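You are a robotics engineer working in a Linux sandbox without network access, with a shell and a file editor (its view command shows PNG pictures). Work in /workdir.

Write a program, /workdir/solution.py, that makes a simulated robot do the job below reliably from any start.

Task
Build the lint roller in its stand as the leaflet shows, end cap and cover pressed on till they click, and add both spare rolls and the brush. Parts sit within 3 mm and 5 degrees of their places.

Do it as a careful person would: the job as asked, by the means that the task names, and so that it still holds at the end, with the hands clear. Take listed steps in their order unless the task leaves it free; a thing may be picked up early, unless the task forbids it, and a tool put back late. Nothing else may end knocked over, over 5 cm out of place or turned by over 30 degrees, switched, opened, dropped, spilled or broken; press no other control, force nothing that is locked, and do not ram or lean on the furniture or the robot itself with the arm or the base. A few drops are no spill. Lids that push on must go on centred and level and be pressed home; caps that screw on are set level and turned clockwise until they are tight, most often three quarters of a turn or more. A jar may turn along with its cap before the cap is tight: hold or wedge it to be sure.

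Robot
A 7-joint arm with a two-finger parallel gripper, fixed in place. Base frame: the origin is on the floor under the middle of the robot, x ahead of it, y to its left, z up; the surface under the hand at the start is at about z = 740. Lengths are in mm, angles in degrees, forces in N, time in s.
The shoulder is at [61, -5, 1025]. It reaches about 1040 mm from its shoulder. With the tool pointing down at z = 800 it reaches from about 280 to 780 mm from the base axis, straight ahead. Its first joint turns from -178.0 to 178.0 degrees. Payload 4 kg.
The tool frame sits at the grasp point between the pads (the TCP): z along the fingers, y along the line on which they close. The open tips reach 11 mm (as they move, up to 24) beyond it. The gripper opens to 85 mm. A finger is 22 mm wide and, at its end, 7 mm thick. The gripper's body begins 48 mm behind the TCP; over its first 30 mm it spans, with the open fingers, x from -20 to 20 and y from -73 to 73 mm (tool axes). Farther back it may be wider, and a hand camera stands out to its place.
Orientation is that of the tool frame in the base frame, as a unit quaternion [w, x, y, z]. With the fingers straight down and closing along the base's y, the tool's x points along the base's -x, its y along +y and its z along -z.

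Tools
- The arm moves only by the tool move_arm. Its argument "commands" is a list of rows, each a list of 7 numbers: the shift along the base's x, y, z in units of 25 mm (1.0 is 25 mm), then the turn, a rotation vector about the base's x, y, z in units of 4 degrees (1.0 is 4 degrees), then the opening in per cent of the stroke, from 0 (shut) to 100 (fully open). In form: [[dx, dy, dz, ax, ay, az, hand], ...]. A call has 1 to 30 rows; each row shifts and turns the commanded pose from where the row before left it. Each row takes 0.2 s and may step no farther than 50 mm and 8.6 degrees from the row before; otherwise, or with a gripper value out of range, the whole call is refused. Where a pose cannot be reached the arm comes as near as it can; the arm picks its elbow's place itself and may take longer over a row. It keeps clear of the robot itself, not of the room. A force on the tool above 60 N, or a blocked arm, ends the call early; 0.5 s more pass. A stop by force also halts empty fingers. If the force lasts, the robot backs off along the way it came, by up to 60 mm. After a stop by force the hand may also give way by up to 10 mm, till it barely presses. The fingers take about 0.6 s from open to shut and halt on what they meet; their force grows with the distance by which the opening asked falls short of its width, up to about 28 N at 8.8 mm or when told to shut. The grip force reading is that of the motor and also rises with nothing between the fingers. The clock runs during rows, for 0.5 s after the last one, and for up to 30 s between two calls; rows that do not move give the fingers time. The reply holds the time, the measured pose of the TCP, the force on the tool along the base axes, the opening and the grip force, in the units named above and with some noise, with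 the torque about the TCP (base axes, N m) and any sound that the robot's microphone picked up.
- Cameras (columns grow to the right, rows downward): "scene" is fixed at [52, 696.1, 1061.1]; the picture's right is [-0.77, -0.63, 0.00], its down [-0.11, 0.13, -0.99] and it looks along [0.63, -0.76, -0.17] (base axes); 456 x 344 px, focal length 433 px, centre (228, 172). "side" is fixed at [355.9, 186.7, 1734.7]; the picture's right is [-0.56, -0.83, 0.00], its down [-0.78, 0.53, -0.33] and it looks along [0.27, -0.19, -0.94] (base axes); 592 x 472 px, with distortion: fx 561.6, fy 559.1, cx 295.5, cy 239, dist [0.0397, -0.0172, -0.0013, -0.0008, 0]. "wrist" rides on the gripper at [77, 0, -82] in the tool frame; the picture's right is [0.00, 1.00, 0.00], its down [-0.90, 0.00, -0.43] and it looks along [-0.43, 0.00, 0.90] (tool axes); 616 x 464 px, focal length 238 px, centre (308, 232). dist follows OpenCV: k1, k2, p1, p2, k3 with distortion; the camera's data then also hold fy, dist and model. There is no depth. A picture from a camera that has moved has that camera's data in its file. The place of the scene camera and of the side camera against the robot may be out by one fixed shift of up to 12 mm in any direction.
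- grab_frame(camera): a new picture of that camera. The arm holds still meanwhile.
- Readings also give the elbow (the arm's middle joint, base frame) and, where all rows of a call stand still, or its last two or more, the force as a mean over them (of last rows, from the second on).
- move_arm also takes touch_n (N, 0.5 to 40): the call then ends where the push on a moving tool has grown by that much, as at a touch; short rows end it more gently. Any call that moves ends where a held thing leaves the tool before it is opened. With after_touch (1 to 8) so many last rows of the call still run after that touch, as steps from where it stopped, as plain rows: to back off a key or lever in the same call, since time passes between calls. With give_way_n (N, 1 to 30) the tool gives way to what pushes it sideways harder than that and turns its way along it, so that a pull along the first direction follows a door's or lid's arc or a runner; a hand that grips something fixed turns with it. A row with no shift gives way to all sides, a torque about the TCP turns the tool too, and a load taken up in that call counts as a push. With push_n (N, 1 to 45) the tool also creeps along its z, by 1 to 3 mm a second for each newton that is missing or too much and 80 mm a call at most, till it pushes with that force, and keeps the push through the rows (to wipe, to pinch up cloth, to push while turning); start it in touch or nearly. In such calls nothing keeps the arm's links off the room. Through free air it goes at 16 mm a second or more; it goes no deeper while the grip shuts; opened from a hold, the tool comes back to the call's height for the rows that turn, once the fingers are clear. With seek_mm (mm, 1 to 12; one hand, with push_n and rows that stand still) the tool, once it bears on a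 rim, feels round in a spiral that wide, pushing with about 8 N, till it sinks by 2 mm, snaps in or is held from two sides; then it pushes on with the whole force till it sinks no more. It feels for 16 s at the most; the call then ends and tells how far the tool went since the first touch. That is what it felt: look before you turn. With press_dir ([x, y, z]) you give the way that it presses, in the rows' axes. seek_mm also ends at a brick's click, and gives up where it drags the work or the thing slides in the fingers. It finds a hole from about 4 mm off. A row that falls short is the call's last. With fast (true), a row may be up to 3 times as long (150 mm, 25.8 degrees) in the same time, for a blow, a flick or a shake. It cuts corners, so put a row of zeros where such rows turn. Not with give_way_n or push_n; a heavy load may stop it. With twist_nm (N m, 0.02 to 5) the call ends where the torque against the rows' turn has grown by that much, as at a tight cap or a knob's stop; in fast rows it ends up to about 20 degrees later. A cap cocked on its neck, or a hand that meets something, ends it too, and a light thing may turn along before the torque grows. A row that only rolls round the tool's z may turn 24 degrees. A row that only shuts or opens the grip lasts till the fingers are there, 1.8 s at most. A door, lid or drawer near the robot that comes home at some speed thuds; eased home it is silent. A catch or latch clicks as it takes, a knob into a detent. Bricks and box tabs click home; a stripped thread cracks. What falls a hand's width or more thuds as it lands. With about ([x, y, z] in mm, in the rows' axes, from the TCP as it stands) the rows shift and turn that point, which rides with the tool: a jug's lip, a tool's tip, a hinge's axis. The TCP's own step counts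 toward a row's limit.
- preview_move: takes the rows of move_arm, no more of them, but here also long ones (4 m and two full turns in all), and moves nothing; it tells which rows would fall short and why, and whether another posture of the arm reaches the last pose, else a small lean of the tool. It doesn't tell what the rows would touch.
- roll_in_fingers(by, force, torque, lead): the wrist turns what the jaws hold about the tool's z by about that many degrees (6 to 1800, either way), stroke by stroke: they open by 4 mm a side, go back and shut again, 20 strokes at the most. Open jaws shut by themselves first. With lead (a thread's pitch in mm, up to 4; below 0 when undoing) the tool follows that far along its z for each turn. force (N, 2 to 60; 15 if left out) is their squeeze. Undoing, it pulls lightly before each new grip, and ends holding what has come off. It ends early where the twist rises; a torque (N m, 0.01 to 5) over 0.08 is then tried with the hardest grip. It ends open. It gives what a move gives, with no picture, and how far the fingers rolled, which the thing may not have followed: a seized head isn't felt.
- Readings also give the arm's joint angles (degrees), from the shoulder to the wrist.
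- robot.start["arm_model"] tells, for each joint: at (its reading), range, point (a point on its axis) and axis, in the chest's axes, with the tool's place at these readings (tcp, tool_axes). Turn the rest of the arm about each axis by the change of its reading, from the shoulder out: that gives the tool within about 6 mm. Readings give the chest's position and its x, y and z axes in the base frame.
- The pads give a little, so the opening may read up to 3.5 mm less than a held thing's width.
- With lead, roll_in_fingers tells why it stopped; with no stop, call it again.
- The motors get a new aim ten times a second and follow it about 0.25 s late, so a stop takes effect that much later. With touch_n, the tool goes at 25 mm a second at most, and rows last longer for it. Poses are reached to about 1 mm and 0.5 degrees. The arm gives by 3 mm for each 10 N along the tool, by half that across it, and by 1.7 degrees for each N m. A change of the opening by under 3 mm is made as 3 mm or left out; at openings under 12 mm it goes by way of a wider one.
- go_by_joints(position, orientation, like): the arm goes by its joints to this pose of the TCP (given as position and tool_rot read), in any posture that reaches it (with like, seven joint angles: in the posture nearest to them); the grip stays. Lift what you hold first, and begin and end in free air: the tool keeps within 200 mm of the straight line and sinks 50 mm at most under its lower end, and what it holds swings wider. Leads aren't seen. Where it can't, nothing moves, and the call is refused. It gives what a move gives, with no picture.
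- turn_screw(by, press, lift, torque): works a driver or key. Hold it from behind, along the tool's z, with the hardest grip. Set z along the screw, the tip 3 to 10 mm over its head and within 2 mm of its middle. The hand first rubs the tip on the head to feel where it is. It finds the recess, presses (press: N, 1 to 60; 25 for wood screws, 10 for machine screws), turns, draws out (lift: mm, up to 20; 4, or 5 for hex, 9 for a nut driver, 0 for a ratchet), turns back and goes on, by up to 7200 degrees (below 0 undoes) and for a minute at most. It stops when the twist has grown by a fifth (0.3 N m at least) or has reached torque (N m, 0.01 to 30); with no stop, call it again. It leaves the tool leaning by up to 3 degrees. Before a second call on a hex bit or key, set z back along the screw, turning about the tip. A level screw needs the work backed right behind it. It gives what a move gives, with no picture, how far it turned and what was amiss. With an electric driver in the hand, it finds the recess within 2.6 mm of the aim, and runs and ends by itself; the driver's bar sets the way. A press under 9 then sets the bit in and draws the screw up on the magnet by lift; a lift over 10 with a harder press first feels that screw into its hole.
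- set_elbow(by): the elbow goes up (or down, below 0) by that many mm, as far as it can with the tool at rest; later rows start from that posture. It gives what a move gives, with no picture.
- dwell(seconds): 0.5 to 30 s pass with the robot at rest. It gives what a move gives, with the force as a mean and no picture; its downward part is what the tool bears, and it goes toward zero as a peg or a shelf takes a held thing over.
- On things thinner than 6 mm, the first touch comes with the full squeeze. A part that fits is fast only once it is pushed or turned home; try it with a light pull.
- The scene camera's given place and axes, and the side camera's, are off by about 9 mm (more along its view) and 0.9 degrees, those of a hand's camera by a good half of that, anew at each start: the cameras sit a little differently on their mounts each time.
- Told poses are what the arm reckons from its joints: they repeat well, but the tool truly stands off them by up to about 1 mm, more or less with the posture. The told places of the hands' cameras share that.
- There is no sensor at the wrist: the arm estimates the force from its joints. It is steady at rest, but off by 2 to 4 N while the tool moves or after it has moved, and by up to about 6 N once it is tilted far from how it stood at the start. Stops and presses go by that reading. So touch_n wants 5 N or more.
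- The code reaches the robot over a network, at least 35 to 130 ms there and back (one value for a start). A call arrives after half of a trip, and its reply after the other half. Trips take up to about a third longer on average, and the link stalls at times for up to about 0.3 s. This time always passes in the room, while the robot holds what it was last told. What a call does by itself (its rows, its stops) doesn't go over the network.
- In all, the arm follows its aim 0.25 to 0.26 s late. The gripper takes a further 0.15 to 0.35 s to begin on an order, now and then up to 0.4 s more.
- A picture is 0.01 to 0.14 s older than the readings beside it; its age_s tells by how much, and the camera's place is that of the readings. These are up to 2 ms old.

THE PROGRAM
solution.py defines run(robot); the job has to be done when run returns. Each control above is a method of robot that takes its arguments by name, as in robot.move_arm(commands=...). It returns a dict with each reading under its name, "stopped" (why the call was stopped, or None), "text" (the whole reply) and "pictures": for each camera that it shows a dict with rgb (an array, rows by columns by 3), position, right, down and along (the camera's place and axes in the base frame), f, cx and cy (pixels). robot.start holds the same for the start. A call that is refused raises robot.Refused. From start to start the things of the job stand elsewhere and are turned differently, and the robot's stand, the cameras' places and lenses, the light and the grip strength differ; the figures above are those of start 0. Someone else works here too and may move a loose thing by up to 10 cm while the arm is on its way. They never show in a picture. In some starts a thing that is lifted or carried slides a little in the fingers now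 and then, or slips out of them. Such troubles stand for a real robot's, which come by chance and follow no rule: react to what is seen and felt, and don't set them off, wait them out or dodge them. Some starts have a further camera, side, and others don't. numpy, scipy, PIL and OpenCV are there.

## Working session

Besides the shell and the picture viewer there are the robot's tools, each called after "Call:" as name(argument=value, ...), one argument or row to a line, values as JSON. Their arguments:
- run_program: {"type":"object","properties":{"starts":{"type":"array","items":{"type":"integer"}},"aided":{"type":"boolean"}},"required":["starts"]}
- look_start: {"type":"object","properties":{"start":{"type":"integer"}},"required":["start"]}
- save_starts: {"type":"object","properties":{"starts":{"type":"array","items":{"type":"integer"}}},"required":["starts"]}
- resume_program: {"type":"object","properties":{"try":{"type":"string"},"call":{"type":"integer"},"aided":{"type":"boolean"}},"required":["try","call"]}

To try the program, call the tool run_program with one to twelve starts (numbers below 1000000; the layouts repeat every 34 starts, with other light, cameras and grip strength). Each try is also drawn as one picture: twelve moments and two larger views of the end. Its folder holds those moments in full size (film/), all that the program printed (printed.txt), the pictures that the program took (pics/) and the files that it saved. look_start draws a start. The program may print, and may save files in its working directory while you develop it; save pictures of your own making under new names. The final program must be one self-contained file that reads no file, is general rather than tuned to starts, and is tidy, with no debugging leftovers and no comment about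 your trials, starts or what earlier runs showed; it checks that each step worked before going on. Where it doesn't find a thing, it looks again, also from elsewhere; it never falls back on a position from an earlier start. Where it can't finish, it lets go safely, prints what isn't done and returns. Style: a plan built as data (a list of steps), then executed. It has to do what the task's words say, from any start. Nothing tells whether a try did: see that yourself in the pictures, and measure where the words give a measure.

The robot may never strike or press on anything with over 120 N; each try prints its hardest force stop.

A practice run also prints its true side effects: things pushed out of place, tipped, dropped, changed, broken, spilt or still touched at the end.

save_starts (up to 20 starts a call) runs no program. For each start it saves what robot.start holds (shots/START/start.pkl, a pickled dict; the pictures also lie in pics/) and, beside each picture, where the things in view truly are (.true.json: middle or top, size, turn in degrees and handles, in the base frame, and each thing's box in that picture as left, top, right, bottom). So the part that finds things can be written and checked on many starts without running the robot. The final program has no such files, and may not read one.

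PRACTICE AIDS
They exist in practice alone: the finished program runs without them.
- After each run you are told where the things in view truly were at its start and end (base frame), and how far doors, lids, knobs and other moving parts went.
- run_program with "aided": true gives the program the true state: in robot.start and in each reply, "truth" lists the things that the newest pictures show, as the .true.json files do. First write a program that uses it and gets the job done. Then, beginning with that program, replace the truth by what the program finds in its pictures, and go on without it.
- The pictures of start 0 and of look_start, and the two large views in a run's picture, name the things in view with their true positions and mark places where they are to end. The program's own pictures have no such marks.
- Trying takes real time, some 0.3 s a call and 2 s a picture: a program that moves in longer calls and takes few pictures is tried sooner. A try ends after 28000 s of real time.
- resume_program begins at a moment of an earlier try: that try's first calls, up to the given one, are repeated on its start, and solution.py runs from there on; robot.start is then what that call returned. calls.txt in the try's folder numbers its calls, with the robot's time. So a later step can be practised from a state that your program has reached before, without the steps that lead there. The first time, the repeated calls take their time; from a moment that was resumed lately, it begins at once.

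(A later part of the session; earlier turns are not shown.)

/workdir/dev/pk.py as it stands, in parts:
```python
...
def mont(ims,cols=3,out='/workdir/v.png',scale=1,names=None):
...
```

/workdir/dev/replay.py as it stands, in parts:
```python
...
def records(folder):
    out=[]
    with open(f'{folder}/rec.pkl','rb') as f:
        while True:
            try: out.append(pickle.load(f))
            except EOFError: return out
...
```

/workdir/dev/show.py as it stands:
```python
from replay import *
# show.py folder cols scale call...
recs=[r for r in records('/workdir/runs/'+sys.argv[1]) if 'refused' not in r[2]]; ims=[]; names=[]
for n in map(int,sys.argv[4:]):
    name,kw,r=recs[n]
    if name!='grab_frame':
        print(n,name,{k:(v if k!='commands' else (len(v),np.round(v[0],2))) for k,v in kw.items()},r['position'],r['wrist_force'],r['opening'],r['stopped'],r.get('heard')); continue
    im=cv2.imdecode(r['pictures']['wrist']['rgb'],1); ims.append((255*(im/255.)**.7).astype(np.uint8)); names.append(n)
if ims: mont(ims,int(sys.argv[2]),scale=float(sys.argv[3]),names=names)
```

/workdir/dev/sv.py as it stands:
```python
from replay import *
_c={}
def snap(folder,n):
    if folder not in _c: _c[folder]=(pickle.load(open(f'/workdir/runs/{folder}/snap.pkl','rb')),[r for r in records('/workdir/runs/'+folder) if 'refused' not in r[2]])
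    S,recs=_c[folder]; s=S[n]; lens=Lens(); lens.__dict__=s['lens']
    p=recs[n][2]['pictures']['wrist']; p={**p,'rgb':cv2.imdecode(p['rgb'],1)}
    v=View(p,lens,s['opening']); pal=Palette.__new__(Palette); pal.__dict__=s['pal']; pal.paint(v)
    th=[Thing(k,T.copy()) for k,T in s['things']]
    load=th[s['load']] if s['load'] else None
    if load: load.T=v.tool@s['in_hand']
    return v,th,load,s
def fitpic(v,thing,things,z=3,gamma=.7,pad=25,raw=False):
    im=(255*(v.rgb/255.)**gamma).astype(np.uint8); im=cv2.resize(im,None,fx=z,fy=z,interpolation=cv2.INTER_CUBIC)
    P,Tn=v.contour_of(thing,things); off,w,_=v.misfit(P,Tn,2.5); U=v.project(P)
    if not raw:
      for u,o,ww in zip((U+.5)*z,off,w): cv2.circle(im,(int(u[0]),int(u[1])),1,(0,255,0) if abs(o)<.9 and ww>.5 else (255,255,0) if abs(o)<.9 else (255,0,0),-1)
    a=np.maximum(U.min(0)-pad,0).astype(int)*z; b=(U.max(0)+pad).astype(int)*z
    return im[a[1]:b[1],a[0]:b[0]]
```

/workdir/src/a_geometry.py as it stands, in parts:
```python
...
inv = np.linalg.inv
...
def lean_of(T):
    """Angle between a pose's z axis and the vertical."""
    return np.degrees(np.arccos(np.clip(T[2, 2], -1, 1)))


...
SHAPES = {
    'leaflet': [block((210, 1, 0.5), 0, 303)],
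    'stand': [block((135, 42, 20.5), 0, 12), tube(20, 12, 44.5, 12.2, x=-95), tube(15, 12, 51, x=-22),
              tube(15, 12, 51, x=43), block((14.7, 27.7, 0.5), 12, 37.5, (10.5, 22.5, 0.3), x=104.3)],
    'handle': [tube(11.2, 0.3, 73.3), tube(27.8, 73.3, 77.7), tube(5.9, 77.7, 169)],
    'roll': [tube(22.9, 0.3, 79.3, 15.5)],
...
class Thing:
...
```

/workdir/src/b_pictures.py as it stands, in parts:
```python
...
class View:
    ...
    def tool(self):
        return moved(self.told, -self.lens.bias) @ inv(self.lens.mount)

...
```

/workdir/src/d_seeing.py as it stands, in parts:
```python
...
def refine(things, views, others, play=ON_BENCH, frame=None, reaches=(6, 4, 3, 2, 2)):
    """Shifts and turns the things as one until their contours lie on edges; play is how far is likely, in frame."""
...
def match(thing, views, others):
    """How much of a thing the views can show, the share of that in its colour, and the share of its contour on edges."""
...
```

```bash
cd /workdir; for s in 24 26 33; do tail -12 runs/018_start$s/printed.txt | cut -c1-200; done; for s in 25 27 28 29 30 31 32 15 18; do echo "--- $s"; grep -h "TROUBLE\|FEEL\|evidence\|survey\|set down\|False" runs/018_start$s/log.txt | grep -v "build_in TROUBLE\|insert TROUBLE\|pick TROUBLE" | cut -c1-210; done
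```

```text
--- 25
 29   open end evidence 0.0209
 29 survey 13 level 739.8 0 stan(640,-178,0) leaf(817,-72,29) hand(585,111,0) roll(521,-229,0) roll(555,18,0) roll(459,-49,0) spoo(456,169,0) brus(687,128,0) cap(461,85,0) cove(541,359,90)
--- 27
 30   open end evidence 0.0071
 30 survey 13 level 738.8 0 stan(634,-78,0) leaf(820,-58,29) hand(656,288,0) roll(497,-211,0) roll(470,-308,0) roll(428,-225,0) spoo(585,324,0) brus(521,-84,0) cap(506,3,0) cove(495,127,90)
262   FEEL [ -0.3  -0.3 -22.5] [0.32 0.   0.16] stopped in row 3: it sank and bears again, or is held from two sides; the commanded pose is now the measured one
--- 28
 25   open end evidence -0.0162
 25 survey 11 level 739.6 0 stan(735,-46,0) leaf(962,-40,29) hand(635,110,0) roll(622,-214,0) roll(638,-318,0) roll(752,-270,0) spoo(680,240,0) brus(824,-37,0) cap(654,5,0) cove(632,-109,90)
215 measure TROUBLE the roll is not where it was
241 survey 11 level 739.6 6 stan(735,-46,0) leaf(962,-39,29) roll(610,-289,0) brus(824,-37,0)
--- 29
 25   open end evidence -0.0716
 25 survey 11 level 739.6 0 stan(672,7,0) leaf(897,80,29) hand(578,209,0) roll(555,-122,0) roll(690,-207,0) roll(577,107,0) spoo(769,45,0) brus(556,-22,0) cap(564,388,0) cove(721,367,90)
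 99   confirm roll False m 0.74 0.87 0.22 
126   open end evidence -0.0729
126   confirm roll False m 4.54 0.21 0.19 
126 survey 11 level 739.6 2 stan(672,7,0) leaf(895,80,29) roll(555,-122,0) roll(577,106,0) brus(556,-22,0) cap(564,388,0) cove(721,366,90)
287 survey 11 level 739.6 6 stan(672,6,0) leaf(896,81,29) roll(749,129,0) brus(556,-21,0)
--- 30
 29   open end evidence 0.0298
 29 survey 13 level 739.3 0 stan(649,-11,0) leaf(864,-18,29) hand(552,221,0) roll(635,-225,0) roll(631,-310,0) roll(547,-263,0) spoo(553,69,0) brus(733,-78,0) cap(549,-99,0) cove(673,323,90)
256   FEEL [  0.3   3.9 -24.3] [-0.31 -0.55 -0.61] stopped in row 3: it sank and bears again, or is held from two sides; the commanded pose is now the measured one
--- 31
 29   open end evidence 0.0310
 29 survey 13 level 739.7 0 stan(639,-43,0) leaf(869,-11,29) hand(576,282,0) roll(613,-252,0) roll(736,19,0) roll(516,35,0) spoo(692,235,0) brus(735,-78,0) cap(542,-328,0) cove(523,161,90)
--- 32
 25   open end evidence 0.0556
 25 survey 11 level 739.3 0 stan(776,-51,0) leaf(959,-82,29) hand(846,341,0) roll(602,-270,0) roll(694,-240,0) roll(648,-68,0) spoo(659,-0,0) brus(661,-154,0) cap(611,172,0) cove(612,280,90)
 96 slide_in TROUBLE the part slipped out of the fingers
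122   open end evidence 0.0625
122   confirm roll False m 3.60 0.04 0.23 
122 survey 11 level 739.3 2 stan(776,-51,0) leaf(961,-82,29) roll(648,-68,0) roll(694,-240,0) brus(661,-155,0) cap(611,172,0) cove(612,280,90)
287 survey 11 level 739.3 6 stan(776,-51,0) leaf(961,-81,29) roll(855,-344,90) brus(661,-155,0)
339   FEEL [  0.6  -0.1 -22.7] [0.05 0.47 0.02] stopped in row 3: it sank and bears again, or is held from two sides; the commanded pose is now the measured one
--- 15
 29   open end evidence -0.0163
 29 survey 13 level 740.5 0 stan(640,7,0) leaf(864,-8,29) hand(526,293,0) roll(501,-186,0) roll(736,-235,0) roll(534,-54,0) spoo(623,199,0) brus(718,-30,0) cap(534,20,90) cove(735,122,90)
128   FEEL [-4.4  2.7 -0.4] [ 0.19  0.14 -0.65] 
129 slid cap False [-4.19  2.79 17.58] [ 0.5 -0.2 -0.3] F [-0.1 -1.7  8.1]  clicks 0 [-62.  87. -66.  62. -17.  78. 109.]
134 slide_in TROUBLE the arm falls short of a pose
142 set down
167   open end evidence 0.0175
167   confirm cap False m 4.00 0.01 0.39 
167 survey 11 level 740.5 3 stan(639,7,0) leaf(864,-8,29) roll(736,-235,0) roll(534,-54,0) brus(718,-30,0) cove(737,120,90)
197   open end evidence 0.0170
197 survey 13 level 740.5 3 stan(640,7,0) leaf(864,-8,29) roll(736,-236,0) roll(534,-54,0) brus(719,-30,0) cap(530,19,90) cove(735,123,90)
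221   FEEL [ 2.9  5.6 -0.3] [ 0.28 -0.1  -0.05] 
222 slid cap False [ 2.86  4.66 18.48] [-0.13 -0.22  0.08] F [-1.7 -0.8  8.3]  clicks 0 [-61.  87. -66.  60. -17.  79. 109.]
230   FEEL [ 1.6  5.5 -0.3] [ 0.26 -0.21 -0.06] 
231 slid cap False [ 2.2   4.95 18.86] [-0.01 -0.09 -0.28] F [-1.  -0.9  8.3]  clicks 0 [-61.  86. -65.  60. -18.  78. 109.]
239   FEEL [ 2.4  4.9 -0.2] [-0.12  0.01 -0.47] 
240 slid cap False [ 2.7   4.75 18.76] [0.14 0.13 0.06] F [0.2 1.3 8.2]  clicks 0 [-61.  86. -65.  60. -18.  79. 109.]
249 set down
278   open end evidence 0.0188
278 survey 13 level 740.5 3 stan(640,7,0) leaf(864,-8,29) roll(736,-235,0) roll(534,-54,0) brus(718,-30,0) cap(528,21,0) cove(737,120,90)
337 measure_load TROUBLE the cover is not in the fingers as it was taken
341 set down
--- 18
 23   open end evidence 0.0208
 23 survey 10 level 739.5 0 stan(512,516,0) leaf(644,637,29) hand(246,625,0) roll(672,288,0) roll(515,289,0) roll(687,390,0) spoo(373,369,0) brus(309,551,0) cap(411,421,0) cove(402,837,90)
160 set down
225 set down
248 survey 10 level 739.5 5 stan(512,516,0) leaf(644,637,29) roll(516,289,0) roll(687,390,0) brus(309,551,0)
267 set down
290 survey 10 level 739.5 5 stan(512,516,0) leaf(644,637,29) roll(520,292,0) roll(687,390,0) brus(308,551,0)
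309 set down
326 survey TROUBLE the arm finds no way to a posture
331 survey TROUBLE the arm finds no way to a posture
335 survey TROUBLE the arm finds no way to a posture
339 survey TROUBLE the arm finds no way to a posture
341 == step 5 False 136s
```

```bash
cd /workdir && for s in 24 26 33; do echo "--- $s"; ls runs/018_start$s; cat runs/018_start$s/printed.txt | tail -5; cat runs/018_start$s/log.txt | cut -c1-200; tail -3 runs/018_start$s/calls.txt; done
```

```text
--- 24
calls.txt
film
film.png
log.txt
pics
printed.txt
rec.pkl
solution.py
 29   build [-0.   -0.    0.05] [-0. -0.  0.] m 5.98 1.00 0.71
 29   open end evidence 0.0324
27 34.9 s grab_frame
28 36.6 s go_by_joints
29 36.7 s grab_frame
--- 26
calls.txt
film
film.png
log.txt
pics
printed.txt
rec.pkl
solution.py
28 36.6 s grab_frame
29 39.0 s go_by_joints
30 39.1 s grab_frame
--- 33
calls.txt
film
film.png
log.txt
pics
printed.txt
rec.pkl
solution.py
 25   build [-0.01  0.01  0.08] [-0. -0. -0.] m 6.00 1.00 0.84
 25   open end evidence 0.0483
23 31.7 s grab_frame
24 33.4 s go_by_joints
25 33.5 s grab_frame
```

```bash
cd /workdir/dev && sed -n '/== step 1/,/== step 2/p' ../runs/018_start29/log.txt | cut -c1-200 | head -14; sed -n '/== step 2/,/set down/p' ../runs/018_start15/log.txt | cut -c1-200; python3 show.py 018_start29 3 0.7 $(grep -h "^ *[89][0-9] " ../runs/018_start29/log.txt | awk '{print $1}' | uniq | tr '\n' ' ') | cut -c1-200
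```

```text
 74 == step 1 True 48s
 77   measure roll [-0.12  0.02 -0.  ] [-0. -0. -0.] m 1.00 0.98 0.95 est-true [ 0.18 -0.4  -0.71] tilt 0/0.0
 79   measure roll [ 0.6   0.16 -0.  ] [-0.  0. -0.] m 1.00 0.98 0.83 est-true [ 0.78 -0.23 -0.71] tilt 0/0.0
 84   measure roll [-0.22 -0.36 -0.  ] [0. 0. 0.] m 1.00 0.99 0.85 est-true [ 0.55 -0.6  -0.71] tilt 0/0.0
 86 picked roll cost 2 tilt 10 op 43.5 [-19.  49.  -0.  62.  -1.  59.   4.]
 89   load roll [-4.3   0.03  9.21] [-0.    1.85 -0.  ] m 0.89 0.97 0.24 -> m 0.93 1.00 0.76 est-true [ -3.38  -1.56 -11.66] tilt 1/1.7
 89   build [-0.08 -0.08  0.  ] [-0.   -0.   -0.03] m 0.78 0.97 0.78 tip [ 0.14 -0.65  0.01] off [-0.26  0.05 -0.34] m 0.18 0.69 0.82
 94   load roll [ 0. -0.  0.] [-0. -0. -0.] m 0.28 0.99 0.73 -> m 0.93 0.99 0.73 est-true [ -4.07  -0.91 -10.6 ] tilt 2/0.6
 94   build [-0.35  0.11  0.  ] [-0.    0.    0.04] m 0.79 0.97 0.77 tip [-0.22  0.61 -0.  ] off [-0.77  0.24 -0.34] m 0.21 0.69 0.93
 96 slid roll True [ 0.69  0.45 -0.26] [ 0.13  0.25 -0.  ] F [2.2 1.1 2.6]  clicks 0 [ 8. 44. -1. 67.  0. 61.  5.]
 99   build [0.01 0.26 0.  ] [-0.    0.   -0.01] m 0.80 0.89 0.68 tip [-0.24  0.35  0.  ] off [-0.85 -0.02 -0.34] m 0.32 0.00 0.10
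 99   confirm roll False m 0.74 0.87 0.22 
 99 insert TROUBLE the roll is not in its seat
 99 build_in TROUBLE the roll is not in its seat
105 == step 2 True 54s
109   measure cap [-1.97  2.06 -0.  ] [-0.   -0.    0.24] m 1.00 1.00 0.40 est-true [ 0.46  2.16 11.47] tilt 0/90.0
111   measure cap [-0.88  1.28  0.  ] [ 0.    0.   -1.28] m 1.00 0.91 0.48 est-true [-0.35  3.6  11.47] tilt 0/90.0
116   measure cap [ 1.06 -1.74 -0.  ] [-0.   -0.   -6.63] m 1.00 0.68 0.43 est-true [ 1.13  2.65 11.47] tilt 0/90.0
118 picked cap cost 64 tilt 15 op 39.6 [ -6.  44. -29.  91.  36.  63. 118.]
122   load cap [0. 0. 0.] [ 0. -0.  0.] m 0.98 0.51 0.39 -> m 0.98 0.51 0.39 est-true [-3.04 -8.99 -0.66] tilt 90/0.1
122   build [0. 0. 0.] [0. 0. 0.] m 0.02 1.00 0.00 tip [0. 0. 0.] off [ 0.08  0.74 -0.27] m 0.02 0.87 0.00
128   FEEL [-4.4  2.7 -0.4] [ 0.19  0.14 -0.65] 
129   load cap [ 6.16 -0.   -1.99] [  0.  -11.8   0. ] m 0.21 0.20 0.32 -> m 0.90 0.75 0.59 est-true [-3.41 -9.58  4.59] tilt 89/11.3
129   build [0. 0. 0.] [0. 0. 0.] m 0.05 0.68 0.44 tip [0. 0. 0.] off [ 0.08  0.74 -0.27] m 0.07 0.37 0.56
129 slid cap False [-4.19  2.79 17.58] [ 0.5 -0.2 -0.3] F [-0.1 -1.7  8.1]  clicks 0 [-62.  87. -66.  62. -17.  78. 109.]
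131   load cap [-0.09  0.01 -0.02] [-0.   -1.05  0.  ] m 0.17 0.49 0.32 -> m 0.90 0.75 0.47 est-true [-2.59 -9.55  5.18] tilt 88/13.5
131   build [0. 0. 0.] [0. 0. 0.] m 0.03 1.00 0.38 tip [0. 0. 0.] off [ 0.08  0.74 -0.27] m 0.07 0.86 0.47
134 slide_in TROUBLE the arm falls short of a pose
134 insert TROUBLE the arm falls short of a pose
134 build_in TROUBLE the arm falls short of a pose
138   load cap [-0.  0. -0.] [-0. -0. -0.] m 0.85 0.61 0.30 -> m 0.85 0.61 0.30 est-true [-0.97  4.26 15.27] tilt 7/102.2
142 set down
86 move_arm {'commands': (3, array([ 0.  ,  0.  ,  0.93,  0.  ,  0.  ,  0.  , 48.59]))} [690.1, -207.3, 878.9] [1.9, 2.0, -1.9] 43.5 None None
96 move_arm {'commands': (8, array([-0.  , -0.  , -0.15,  0.  ,  0.  ,  0.  , 48.59])), 'touch_n': 14} [678.5, 103.0, 910.8] [2.2, 1.1, 2.6] 42.5 None None
```

View /workdir/v.png

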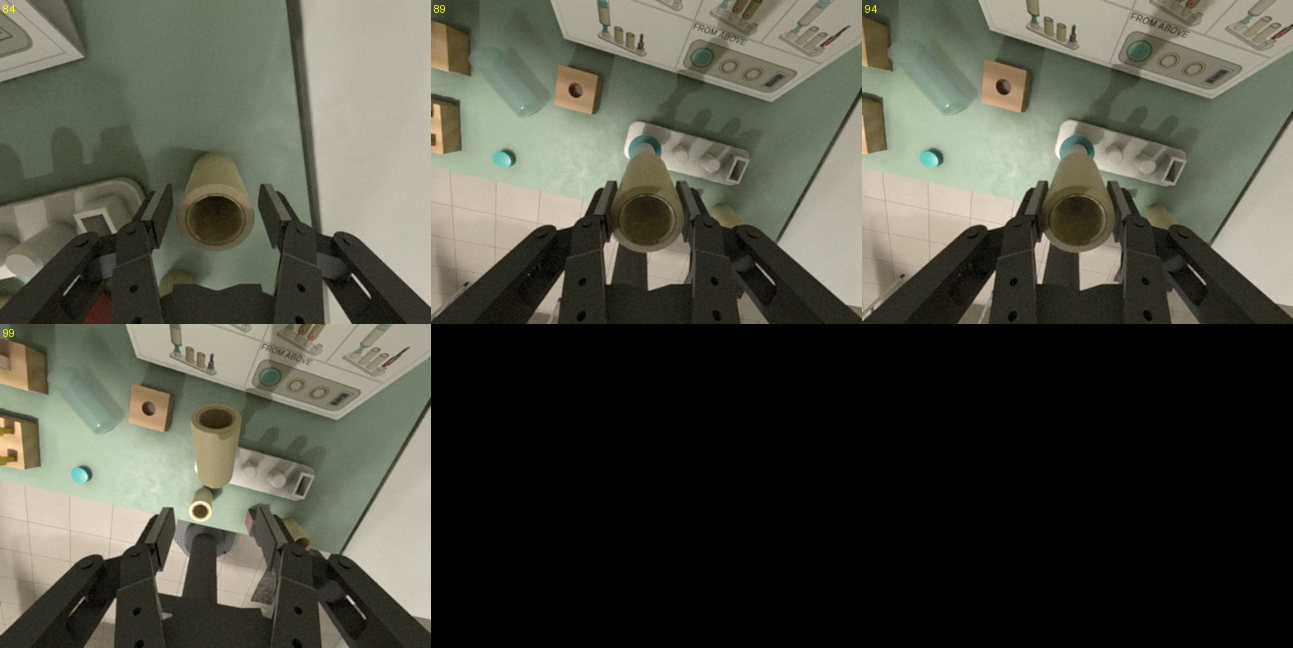

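```bash
cd /workdir/dev && cat > e.py <<'E'
from sv import *
ims=[]
v,th,l,s=snap('018_start29',84); r=min((t for t in th if t.kind=='roll'),key=lambda t:np.linalg.norm(t.middle-v.tool[:3,3])); print(r.middle)
ims.append(fitpic(v,r,th,z=4,pad=12))
for f,n in [('018_start29',89),('018_start29',94)]:
    v,th,l,s=snap(f,n); ims.append(fitpic(v,l,th,z=4,pad=12))
mont(ims,3)
print(v.lens.error)
E
python3 e.py; grep -h "load roll" ../runs/018*/log.txt | cut -c1-170
```

```text
[ 690.78 -207.23  779.29]
[[ 1.    0.    0.01 -1.15]
 [-0.    1.    0.    2.19]
 [-0.01 -0.    1.    0.87]
 [ 0.    0.    0.    1.  ]]
 96   load roll [-3.59  0.05  9.57] [-0.    1.96 -0.  ] m 0.90 0.96 0.29 -> m 0.94 0.99 0.74 est-true [-2.69  2.21 -9.71] tilt 0/2.0
101   load roll [-0.  0.  0.] [-0. -0.  0.] m 0.13 1.00 0.83 -> m 0.94 0.99 0.75 est-true [-4.09  1.76 -9.38] tilt 2/0.3
399   load roll [-0.  0. -0.] [ 0. -0.  0.] m 0.88 1.00 0.42 -> m 0.88 1.00 0.42 est-true [ 0.56 -0.08  0.87] tilt 0/0.1
404   load roll [0. 0. 0.] [-0. -0.  0.] m 0.14 1.00 0.37 -> m 0.88 1.00 0.50 est-true [ 0.4  -0.65  0.27] tilt 1/0.5
426   load roll [0. 0. 0.] [-0.  0.  0.] m 0.89 0.99 0.53 -> m 0.89 0.99 0.53 est-true [0.46 0.42 0.99] tilt 0/0.1
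432   load roll [-2.09 -0.   -0.89] [-0.  -1.9 -0. ] m 0.09 0.96 0.31 -> m 0.88 1.00 0.49 est-true [-0.13 -0.04  1.21] tilt 0/1.9
 89   load roll [-4.34  0.03  9.63] [-0.    1.97 -0.  ] m 0.89 0.99 0.19 -> m 0.92 1.00 0.71 est-true [ -2.94  -2.86 -10.52] tilt 1/1.7
 94   load roll [ 0.  0. -0.] [0. 0. 0.] m 0.28 1.00 0.74 -> m 0.92 1.00 0.72 est-true [ -3.23  -2.66 -10.66] tilt 2/0.4
221   load roll [0. 0. 0.] [ 0. -0. -0.] m 0.09 0.99 0.39 -> m 0.88 0.94 0.36 est-true [-1.3  -0.79 -0.77] tilt 0/0.2
263   load roll [-1.95  0.02 10.  ] [-0.  -0.1  0. ] m 0.09 0.99 0.16 -> m 0.92 0.95 0.62 est-true [-4.93 -2.44 -8.84] tilt 1/0.2
305   load roll [-5.67  0.03  4.11] [-0.   -2.07  0.  ] m 0.08 0.99 0.31 -> m 0.89 0.95 0.63 est-true [-5.87 -2.69 -3.07] tilt 0/2.4
 95   load roll [-0.44  0.    0.79] [-0.    0.02 -0.  ] m 0.89 0.97 0.56 -> m 0.89 0.98 0.69 est-true [ 0.44  0.75 -1.53] tilt 0/0.2
100   load roll [0. 0. 0.] [-0.  0. -0.] m 0.05 1.00 0.65 -> m 0.89 0.96 0.69 est-true [-0.45  0.79 -0.76] tilt 0/0.5
203   load roll [0.78 0.01 0.89] [-0.   0.6  0. ] m 0.87 1.00 0.44 -> m 0.87 1.00 0.66 est-true [-0.17  0.72 -1.2 ] tilt 1/0.3
208   load roll [-0.29 -0.    0.13] [ 0.    0.54 -0.  ] m 0.14 1.00 0.57 -> m 0.88 1.00 0.66 est-true [ 0.3   1.08 -0.63] tilt 0/0.5
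230   load roll [-0.31  0.01  1.64] [-0.   -0.16 -0.  ] m 0.88 1.00 0.49 -> m 0.89 1.00 0.75 est-true [-0.66  0.33 -1.1 ] tilt 0/0.2
233   load roll [-0.  0.  0.] [-0.  0.  0.] m 0.07 1.00 0.71 -> m 0.89 1.00 0.70 est-true [-0.03  0.65 -1.37] tilt 0/0.2
 95   load roll [-4.53  0.02 10.3 ] [-0.    1.57 -0.  ] m 0.88 0.96 0.26 -> m 0.92 1.00 0.75 est-true [ -4.05   1.35 -12.58] tilt 1/1.5
100   load roll [0. 0. 0.] [-0. -0. -0.] m 0.26 1.00 0.81 -> m 0.92 1.00 0.74 est-true [ -3.7    0.54 -11.89] tilt 2/0.6
206   load roll [-0. -0. -0.] [-0.  0. -0.] m 0.89 1.00 0.35 -> m 0.89 1.00 0.35 est-true [ 0.32  0.57 -0.21] tilt 0/0.2
211   load roll [-0.  0.  0.] [-0.  0. -0.] m 0.14 0.96 0.24 -> m 0.89 0.99 0.31 est-true [-0.8   0.38 -0.3 ] tilt 1/0.2
231   load roll [-0.06  0.    0.95] [0.   0.38 0.  ] m 0.89 1.00 0.42 -> m 0.90 1.00 0.54 est-true [ 0.27  0.6  -2.74] tilt 1/0.2
236   load roll [-1.05  0.    0.43] [-0.   -0.56 -0.  ] m 0.10 1.00 0.41 -> m 0.90 1.00 0.54 est-true [-0.65  1.24 -3.78] tilt 1/0.5
 87   load roll [-1.45  0.01  0.86] [-0.   -0.42 -0.  ] m 0.88 0.95 0.41 -> m 0.88 0.97 0.62 est-true [-0.6   0.45 -1.36] tilt 0/0.7
 92   load roll [-1.05  0.    0.45] [-0.   -0.42 -0.  ] m 0.10 1.00 0.52 -> m 0.88 0.97 0.74 est-true [-0.72 -0.28 -1.45] tilt 0/0.6
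199   load roll [ 0.38 -0.02  1.13] [-0.    0.14 -0.  ] m 0.89 0.50 0.28 -> m 0.89 0.51 0.95 est-true [ 0.    0.07 -1.28] tilt 0/0.1
204   load roll [0. 0. 0.] [ 0. -0. -0.] m 0.00 0.00 0.88 -> m 0.89 0.85 0.93 est-true [-0.35  0.35 -0.59] tilt 0/0.5
257   load roll [-3.09 -0.03  3.2 ] [ 0.   -0.78  0.  ] m 0.89 0.99 0.22 -> m 0.89 1.00 0.76 est-true [-1.11 -0.83 -2.8 ] tilt 0/0.7
262   load roll [-2.3  -0.01 -0.09] [-0.   -2.29 -0.  ] m 0.31 0.86 0.06 -> m 0.91 0.96 0.71 est-true [-1.32 -1.11 -3.95] tilt 3/2.0
 89   load roll [-4.3   0.03  9.21] [-0.    1.85 -0.  ] m 0.89 0.97 0.24 -> m 0.93 1.00 0.76 est-true [ -3.38  -1.56 -11.66] tilt 1/1.7
 94   load roll [ 0. -0.  0.] [-0. -0. -0.] m 0.28 0.99 0.73 -> m 0.93 0.99 0.73 est-true [ -4.07  -0.91 -10.6 ] tilt 2/0.6
141   load roll [-1.36  0.03  4.23] [-0.    2.62 -0.  ] m 0.89 0.98 0.45 -> m 0.91 0.99 0.71 est-true [-3.23 -1.64 -4.8 ] tilt 2/1.5
146   load roll [ 0. -0.  0.] [0. 0. 0.] m 0.06 1.00 0.69 -> m 0.91 0.98 0.66 est-true [-3.54 -0.84 -4.63] tilt 0/0.5
251   load roll [-0.73 -0.01  0.7 ] [ 0.   -0.85 -0.  ] m 0.88 0.99 0.41 -> m 0.88 1.00 0.52 est-true [-0.7  -0.01  0.03] tilt 0/1.0
256   load roll [ 0. -0. -0.] [ 0. -0.  0.] m 0.15 1.00 0.32 -> m 0.88 0.99 0.55 est-true [-0.62  0.25 -0.2 ] tilt 1/0.4
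303   load roll [-3.64  0.    4.03] [-0.    0.31 -0.  ] m 0.88 0.99 0.20 -> m 0.90 0.99 0.71 est-true [-1.07  3.48 -4.57] tilt 180/0.2
308   load roll [-2.46 -0.02  0.09] [ 0.   -1.82  0.  ] m 0.33 0.99 0.26 -> m 0.90 0.99 0.66 est-true [-1.19  3.23 -4.48] tilt 176/1.9
 94   load roll [-5.22 -0.02  9.53] [0.   1.43 0.  ] m 0.89 0.96 0.26 -> m 0.93 1.00 0.70 est-true [ -3.65  -0.62 -11.64] tilt 0/1.5
 99   load roll [-0.  0. -0.] [-0.  0.  0.] m 0.27 1.00 0.81 -> m 0.93 1.00 0.70 est-true [ -4.28  -0.78 -11.32] tilt 1/0.3
200   load roll [0.54 0.01 1.08] [-0.    0.58  0.  ] m 0.86 0.99 0.45 -> m 0.88 1.00 0.60 est-true [-0.81  2.51 -2.19] tilt 1/0.6
205   load roll [-1.21 -0.01  0.99] [ 0.   -0.96 -0.  ] m 0.17 1.00 0.29 -> m 0.88 1.00 0.58 est-true [-0.12  2.61 -2.06] tilt 3/1.1
225   load roll [-2.52 -0.02  5.37] [0.   1.02 0.  ] m 0.88 0.99 0.36 -> m 0.90 0.99 0.66 est-true [-1.46  2.62 -4.55] tilt 0/0.9
230   load roll [-3.22 -0.    0.46] [ 0.   -2.94  0.  ] m 0.38 0.99 0.14 -> m 0.90 0.99 0.65 est-true [-1.73  3.37 -5.52] tilt 4/3.0
 94   load roll [-5.16 -0.    9.37] [-0.    1.34 -0.  ] m 0.89 0.93 0.21 -> m 0.92 1.00 0.70 est-true [ -3.41  -0.2  -10.8 ] tilt 1/1.1
 99   load roll [0. 0. 0.] [ 0.  0. -0.] m 0.41 1.00 0.82 -> m 0.92 1.00 0.69 est-true [ -4.3    0.21 -11.05] tilt 2/0.6
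204   load roll [-3.51 -0.01  9.86] [ 0.   -0.95 -0.  ] m 0.88 0.98 0.22 -> m 0.92 1.00 0.58 est-true [-0.71  4.46 -8.22] tilt 0/1.2
209   load roll [-1.35 -0.02  0.32] [ 0.   -0.68 -0.  ] m 0.33 1.00 0.21 -> m 0.92 1.00 0.60 est-true [-0.07  5.85 -9.02] tilt 1/0.8
231   load roll [-7.04 -0.    3.97] [-0.   -2.45  0.  ] m 0.89 0.99 0.17 -> m 0.92 0.99 0.66 est-true [-2.65  3.92 -5.1 ] tilt 0/2.5
237   load roll [-2.69 -0.01 -0.29] [-0.   -2.44  0.  ] m 0.41 1.00 0.36 -> m 0.92 1.00 0.60 est-true [-3.14  4.3  -5.77] tilt 4/2.5
 88   load roll [-20.38  -0.01  -1.76] [  0.   -12.72   0.  ] m 0.89 0.98 0.29 -> m 0.93 0.99 0.72 est-true [-10.51   2.83  -6.27] tilt 1/13.1
 94   load roll [2.36 0.02 1.85] [-0.    1.34 -0.  ] m 0.48 0.51 0.53 -> m 0.93 0.88 0.63 est-true [ -4.23   1.16 -10.02] tilt 0/1.6
138   load roll [-2.79 -0.01  5.3 ] [ 0.   -0.06  0.  ] m 0.87 0.98 0.43 -> m 0.91 0.98 0.80 est-true [-0.44  0.15 -3.13] tilt 1/0.1
143   load roll [0. 0. 0.] [ 0. -0. -0.] m 0.01 0.99 0.60 -> m 0.91 0.99 0.74 est-true [-0.66  0.88 -2.92] tilt 1/0.6
251   load roll [0.33 0.01 0.33] [-0.    0.79  0.  ] m 0.89 1.00 0.34 -> m 0.88 1.00 0.44 est-true [-0.02 -0.95 -1.3 ] tilt 0/0.8
256   load roll [-1.25 -0.01  0.96] [ 0.   -1.03 -0.  ] m 0.15 1.00 0.24 -> m 0.89 1.00 0.47 est-true [-0.46 -1.65 -2.1 ] tilt 2/1.1
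306   load roll [-2.47  0.01  2.94] [-0.   -2.77  0.  ] m 0.86 0.99 0.30 -> m 0.86 1.00 0.50 est-true [-0.24 -0.72 -1.55] tilt 180/3.1
311   load roll [0. 0. 0.] [0. 0. 0.] m 0.23 1.00 0.45 -> m 0.83 1.00 0.50 est-true [ 0.07 -0.89 -1.21] tilt 178/0.4
```

View /workdir/v.png

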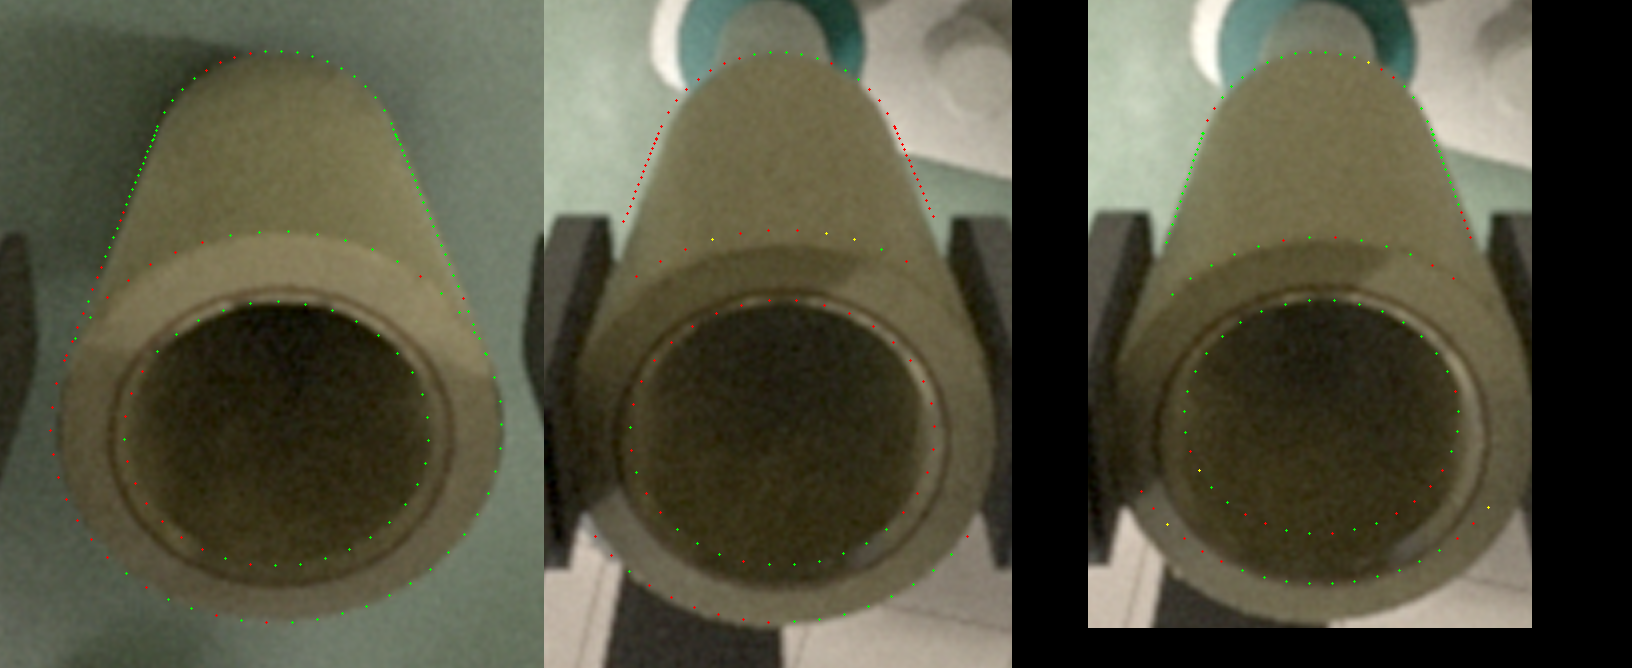

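```bash
cd /workdir/dev && cat > e.py <<'E'
from sv import *
import re
cases=[]
for s in (25,27,28,29,30,31,32,15):
    L=open(f'/workdir/runs/018_start{s}/log.txt').read().split('\n'); want=False
    for l in L:
        if 'picked roll' in l: want=True
        if want and 'load roll' in l: cases.append((f'018_start{s}',int(l[:3]))); want=False
pickle.dump(cases,open('rollcases.pkl','wb'))
base=SHAPES['roll']
for f,n in cases:
    v,th,l,s=snap(f,n); H=s['in_hand']; out=[]
    for sy in (1,.98,.96,.94,.92,.90):
        g=Thing('roll',v.tool@np.diag([1,sy,1,1])@H); o=[t for t in th if t is not l]
        e0=match(g,[v],o).edges
        refine([g],[v],o,(0.5,0.05,0.5,0.01,1,0.01),v.tool,(8,5,3,2)); d=(inv(v.tool)@g.T)[:3,3]-H[:3,3]
        out.append('%.2f/%.2f(%4.1f,%4.1f)'%(e0,match(g,[v],o).edges,d[0],d[2]))
    print(f[-2:],n,s['opening'],'t%2.0f'%(180-lean_of(H)),*out)
E
python3 e.py
```

```text
25 95 42.9 t10 0.56/0.69(-0.4, 0.8) 0.73/0.87(-0.1, 0.6) 0.89/0.91( 0.3, 0.2) 0.61/0.82( 1.0,-0.2) 0.47/0.58( 1.6,-0.5) 0.46/0.49( 2.2,-0.5)
25 203 42.9 t30 0.44/0.66( 0.8, 0.9) 0.40/0.65( 0.8, 0.8) 0.48/0.72( 0.7, 0.9) 0.56/0.81( 0.9, 0.7) 0.41/0.70( 1.7, 0.0) 0.29/0.53( 2.0,-0.2)
25 230 42.9 t 0 0.49/0.75(-0.3, 1.6) 0.54/0.87(-0.0, 1.3) 0.61/0.90( 0.4, 0.9) 0.36/0.75( 0.7, 0.5) 0.32/0.58( 1.1, 0.2) 0.29/0.47( 3.2,-0.1)
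27 95 42.4 t10 0.26/0.29(-1.6, 0.8) 0.31/0.65(-1.5, 1.3) 0.63/0.77(-1.0, 1.0) 0.71/0.84(-0.4, 0.4) 0.69/0.76( 0.4,-0.1) 0.42/0.60( 1.1,-0.3)
27 206 43.2 t15 0.35/0.36(-0.4, 1.4) 0.39/0.40(-0.4, 1.6) 0.48/0.51(-0.4, 1.6) 0.53/0.65(-0.0, 1.3) 0.56/0.69( 0.2, 1.0) 0.35/0.57( 0.5, 0.7)
27 231 43.2 t10 0.42/0.54(-0.1, 1.0) 0.42/0.57( 0.0, 0.9) 0.37/0.59( 0.1, 0.8) 0.54/0.66( 0.1, 0.6) 0.67/0.67( 0.4, 0.2) 0.56/0.57( 1.8,-0.3)
28 87 42.9 t10 0.41/0.62(-1.5, 0.9) 0.61/0.90(-1.2, 0.7) 0.91/0.90(-0.8, 0.3) 0.86/0.87(-0.2,-0.1) 0.66/0.70( 0.3,-0.4) 0.47/0.56( 0.7,-0.5)
28 199 42.9 t40 0.28/0.95( 0.4, 1.1) 0.30/0.98( 0.7, 0.8) 0.27/0.99( 1.0, 0.4) 0.34/0.76( 1.2, 0.1) 0.34/0.65( 1.3, 0.1) 0.31/0.61( 1.3,-0.1)
28 257 43.6 t10 0.22/0.48(-0.8, 1.8) 0.29/0.82(-0.9, 1.8) 0.49/0.90(-0.4, 1.4) 0.55/0.88( 0.1, 1.0) 0.37/0.80( 0.5, 0.6) 0.38/0.56( 1.1, 0.5)
29 89 43.5 t10 0.24/0.48(-1.8, 0.6) 0.35/0.62(-1.4, 0.6) 0.58/0.79(-0.8, 0.2) 0.72/0.83(-0.2,-0.4) 0.62/0.82( 0.4,-0.9) 0.40/0.56( 1.1,-1.0)
29 141 43.2 t10 0.45/0.36( 1.7, 1.2) 0.55/0.69( 1.8, 1.4) 0.56/0.85( 2.4, 1.1) 0.46/0.85( 3.0, 0.6) 0.36/0.80( 3.8, 0.0) 0.33/0.56( 4.3,-0.1)
29 251 43.5 t30 0.41/0.52(-0.7, 0.7) 0.41/0.57(-0.9, 0.8) 0.56/0.73(-0.7, 0.7) 0.73/0.81(-0.5, 0.5) 0.65/0.76(-0.3, 0.3) 0.52/0.62(-0.2, 0.2)
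29 303 42.8 t 0 0.20/0.46(-1.1, 1.3) 0.28/0.78(-1.1, 1.3) 0.62/0.85(-0.7, 0.9) 0.72/0.84(-0.2, 0.4) 0.63/0.72( 0.4,-0.0) 0.36/0.53( 1.1,-0.3)
30 94 42.9 t10 0.26/0.30(-1.2, 0.3) 0.28/0.44(-1.4, 0.4) 0.47/0.83(-1.5, 0.8) 0.79/0.83(-0.9, 0.3) 0.79/0.84(-0.2,-0.3) 0.61/0.69( 0.5,-0.7)
30 200 42.5 t30 0.45/0.60( 0.5, 1.1) 0.52/0.66( 0.6, 1.0) 0.63/0.75( 0.6, 1.0) 0.59/0.80( 0.9, 0.7) 0.51/0.86( 1.1, 0.5) 0.35/0.69( 1.4, 0.2)
30 225 42.5 t 0 0.36/0.41(-0.5,-0.2) 0.45/0.51(-0.4,-0.1) 0.58/0.72(-0.6, 2.0) 0.61/0.76(-0.2, 1.6) 0.58/0.75( 0.2, 1.2) 0.44/0.49( 0.8, 0.7)
31 94 43.3 t10 0.21/0.27(-2.5, 0.9) 0.20/0.54(-2.5, 1.3) 0.25/0.82(-2.0, 1.1) 0.51/0.87(-1.3, 0.5) 0.75/0.86(-0.7,-0.0) 0.60/0.66( 0.1,-0.4)
31 204 43.3 t15 0.22/0.37(-1.3, 1.0) 0.24/0.38(-1.5, 1.3) 0.29/0.58(-1.5, 1.4) 0.50/0.74(-1.1, 1.0) 0.64/0.72(-0.7, 0.6) 0.48/0.57(-0.5, 0.3)
31 231 43.7 t 0 0.17/0.35(-2.0, 1.4) 0.14/0.62(-2.1, 1.6) 0.21/0.84(-1.8, 1.4) 0.47/0.86(-1.3, 0.9) 0.63/0.78(-0.4, 0.3) 0.43/0.70( 0.9,-0.3)
32 88 43.2 t20 0.29/0.51(-1.8, 1.0) 0.34/0.69(-1.7, 1.2) 0.46/0.87(-1.4, 1.0) 0.61/0.93(-0.9, 0.7) 0.68/0.83(-0.1, 0.3) 0.44/0.73( 0.6,-0.0)
32 138 42.3 t20 0.43/0.41( 0.0, 0.7) 0.58/0.62( 0.0, 0.8) 0.61/0.70( 0.5, 0.8) 0.59/0.68( 1.0, 0.4) 0.40/0.69( 1.4, 0.2) 0.38/0.65( 1.7,-0.0)
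32 251 43.2 t30 0.34/0.44( 0.3, 0.3) 0.44/0.64( 0.3, 0.3) 0.54/0.67( 0.5, 0.2) 0.56/0.68( 0.8,-0.0) 0.35/0.54( 1.2,-0.3) 0.34/0.53( 1.4,-0.3)
32 306 42.3 t60 0.30/0.50(-2.5, 2.9) 0.26/0.69(-2.0, 2.2) 0.54/0.91(-1.4, 1.2) 0.67/0.79(-0.9, 0.5) 0.51/0.58(-0.8, 0.4) 0.49/0.47(-0.7, 0.4)
15 96 43.6 t10 0.29/0.51(-0.6, 1.4) 0.41/0.80(-0.6, 1.3) 0.61/0.93(-0.2, 1.0) 0.57/0.94( 0.5, 0.4) 0.40/0.82( 1.4,-0.1) 0.26/0.71( 2.4,-0.4)
15 399 43.2 t30 0.42/0.42(-0.1, 0.5) 0.56/0.57(-0.1, 0.7) 0.69/0.71( 0.3, 0.4) 0.58/0.67( 0.7, 0.2) 0.39/0.60( 0.9, 0.0) 0.40/0.55( 1.2,-0.2)
15 426 42.8 t10 0.53/0.54(-0.3, 0.0) 0.53/0.58( 0.1,-0.1) 0.64/0.61( 0.6,-0.4) 0.50/0.66( 0.5,-0.2) 0.51/0.58( 0.5, 0.1) 0.44/0.47( 1.3, 0.1)
```

```bash
cd /workdir/dev && cat > tl.py <<'E'
from replay import *
# tl.py folder name from to : timeline of the true places of a kind
recs=[r for r in records('/workdir/runs/'+sys.argv[1]) if 'refused' not in r[2]]; seen=set()
for n in range(int(sys.argv[3]),min(int(sys.argv[4]),len(recs))):
    name,kw,r=recs[n]; new=[]
    for t in r.get('truth') or []:
        key=(*np.round(np.array(t['centre'])/2),t['tilt']//3)
        if sys.argv[2] in t['name'] and key not in seen: seen.add(key); new.append((t['centre'],t['tilt']))
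    if new or r.get('heard') or r.get('stopped'): print(n,name[:4],r.get('position',''),r.get('wrist_force',''),r.get('opening',''),r.get('heard') or '',(r.get('stopped') or '')[:50],*new)
E
python3 tl.py 018_start29 roll\  88 290 | cut -c1-200 | head -5;python3 tl.py 018_start29 sticky 88 290 | cut -c1-200 | head -32; echo; python3 tl.py 018_start32 sticky 84 130 | cut -c1-200 | head -22; python3 tl.py 018_start15 "handle block" 1 500 | grep "\[6[89]" | cut -c1-200 | grep "755" | head
```

```text
95 move [678.2, 102.9, 938.3] [2.8, 0.9, -1.7] 42.5  stopped in row 17: the force on the tool changed b
140 go_b [675.4, 102.2, 1007.3] [1.0, 0.9, 0.0] 43.2 thud 
181 move [674.7, 100.8, 958.0] [1.7, -0.1, 0.5] 0.0  stopped in row 9: the force on the tool changed by
188 move [674.9, 101.4, 956.3] [-0.5, -0.4, 19.9] 0.0 snap 
223 move [678.7, 99.1, 965.1] [0.7, 0.8, 0.4] 0.0  stopped in row 10: the force on the tool changed b
88 go_b [672.8, 102.0, 1007.8] [1.9, 0.5, -0.1] 43.5   ([555.0, -122.0, 780.0], 0) ([673.0, 102.0, 979.0], 1) ([577.0, 107.0, 780.0], 0)
90 move [677.3, 102.3, 1010.8] [1.2, 0.8, -0.7] 43.5   ([677.0, 102.0, 982.0], 2)
91 move [678.5, 102.8, 1010.6] [0.1, 0.4, -0.6] 43.5   ([678.0, 103.0, 982.0], 1)
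92 move [678.1, 103.3, 1011.9] [0.6, -0.5, -0.8] 43.5   ([677.0, 103.0, 983.0], 2)
93 move [677.7, 103.4, 992.1] [0.5, 0.7, 0.4] 43.5   ([677.0, 103.0, 963.0], 2)
95 move [678.2, 102.9, 938.3] [2.8, 0.9, -1.7] 42.5  stopped in row 17: the force on the tool changed b ([691.0, 106.0, 947.0], 34)
96 move [678.5, 103.0, 910.8] [2.2, 1.1, 2.6] 42.5   ([698.0, 108.0, 942.0], 39)
97 move [677.4, 103.6, 907.9] [2.6, 1.3, 0.4] 60.5   ([712.0, 112.0, 935.0], 52)
137 move [554.4, -122.5, 810.3] [0.9, 0.4, -0.2] 43.2   ([555.0, -123.0, 780.0], 0)
138 move [554.2, -122.4, 879.8] [1.2, 0.1, 1.2] 43.2   ([555.0, -123.0, 850.0], 0)
139 go_b [675.5, 102.3, 1057.7] [1.8, 0.6, -0.6] 43.2   ([676.0, 102.0, 1028.0], 1)
140 go_b [675.4, 102.2, 1007.3] [1.0, 0.9, 0.0] 43.2 thud  ([676.0, 103.0, 977.0], 2) ([749.0, 129.0, 780.0], 180)
142 move [676.8, 101.8, 1005.9] [1.2, -0.2, -2.1] 43.2   ([677.0, 102.0, 976.0], 1)
144 move [677.8, 102.2, 1004.9] [1.8, -0.4, 0.0] 43.2   ([678.0, 102.0, 975.0], 0)
145 move [678.0, 102.4, 988.2] [1.8, 0.0, -0.6] 43.2   ([678.0, 102.0, 958.0], 0)
147 move [677.6, 102.0, 904.8] [1.6, 0.5, -0.2] 42.8   ([677.0, 102.0, 881.0], 3)
148 move [677.6, 102.0, 905.0] [1.7, 0.5, 0.3] 60.5   ([673.0, 101.0, 872.0], 0)
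181 move [674.7, 100.8, 958.0] [1.7, -0.1, 0.5] 0.0  stopped in row 9: the force on the tool changed by
182 move [674.6, 101.3, 957.8] [1.6, -0.9, 3.7] 0.0   ([673.0, 102.0, 872.0], 0)
184 move [676.0, 101.4, 957.8] [0.3, -0.9, 9.1] 0.0   ([674.0, 102.0, 872.0], 1)
186 move [675.7, 100.6, 957.5] [-0.4, -1.2, 14.5] 0.0   ([674.0, 101.0, 872.0], 1)
188 move [674.9, 101.4, 956.3] [-0.5, -0.4, 19.9] 0.0 snap 
223 move [678.7, 99.1, 965.1] [0.7, 0.8, 0.4] 0.0  stopped in row 10: the force on the tool changed b
230 move [677.1, 98.8, 963.7] [1.8, -0.1, 18.9] 0.0 snap 
246 move [576.1, 107.1, 879.4] [2.6, -0.5, -1.1] 44.8   ([576.0, 106.0, 849.0], 0)
247 go_b [575.9, 106.9, 929.9] [0.9, -0.5, -0.6] 43.5   ([576.0, 106.0, 900.0], 0)
248 go_b [546.7, 57.8, 919.2] [0.4, -0.9, -0.4] 43.5   ([557.0, 59.0, 891.0], 22)
249 go_b [607.3, 40.1, 987.8] [1.6, 1.2, -0.3] 43.5   ([607.0, 41.0, 957.0], 0)
250 go_b [671.7, 27.3, 877.0] [1.5, -0.6, 0.0] 43.5   ([672.0, 29.0, 847.0], 1)
252 move [671.1, 28.5, 872.7] [0.8, 0.0, 0.8] 43.5   ([671.0, 29.0, 842.0], 1)
253 move [672.2, 27.5, 871.8] [0.9, 0.4, -0.1] 43.5   ([672.0, 28.0, 841.0], 1)
255 move [671.5, 28.1, 853.4] [3.7, -0.5, -0.4] 43.2   ([672.0, 29.0, 823.0], 1)

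84 move [600.7, -269.8, 879.0] [-0.7, -0.4, -1.1] 43.2   ([601.0, -271.0, 849.0], 0) ([649.0, -69.0, 780.0], 0) ([694.0, -241.0, 780.0], 0)
85 go_b [599.9, -269.6, 928.5] [0.2, 0.2, -2.3] 43.2   ([601.0, -271.0, 899.0], 0)
86 go_b [785.2, -139.4, 1056.7] [0.7, -0.6, 0.1] 43.2   ([786.0, -140.0, 1027.0], 1)
87 go_b [802.3, -142.5, 1006.8] [1.0, -1.5, -0.7] 43.2   ([803.0, -143.0, 977.0], 1)
89 move [802.7, -143.1, 1008.5] [0.2, 0.3, -1.2] 43.2   ([810.0, -146.0, 980.0], 12)
91 move [804.0, -143.5, 1008.6] [0.6, 1.2, -1.4] 43.2   ([811.0, -146.0, 980.0], 13)
92 move [804.3, -143.4, 994.9] [1.9, -1.8, 3.0] 43.2   ([811.0, -146.0, 966.0], 6)
93 move [804.0, -143.4, 985.8] [1.4, -0.5, -1.7] 43.2   ([809.0, -145.0, 958.0], 0)
95 move [804.7, -143.8, 967.9] [1.0, -0.6, -2.3] 43.5  stopped in row 9: the force on the tool changed by ([810.0, -146.0, 949.0], 22)
96 move [805.8, -143.7, 942.7] [2.0, -0.7, -1.1] 42.3  stopped in row 8: the held thing left the tool; th ([824.0, -149.0, 940.0], 42)
97 move [805.8, -143.7, 942.5] [0.8, -0.8, -1.3] 60.0 thud  ([851.0, -277.0, 763.0], 90)
98 move [771.7, -134.8, 1057.3] [0.2, -1.4, -1.8] 60.0   ([856.0, -346.0, 763.0], 90)
1 move [455.9, 59.3, 1060.0] [0.7, -0.3, -2.1] 85.2   ([690.0, 200.0, 755.0], 0)
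332 move [747.2, 139.7, 771.3] [-0.2, -1.6, -1.6] 54.4   ([689.0, 200.0, 755.0], 0)
```

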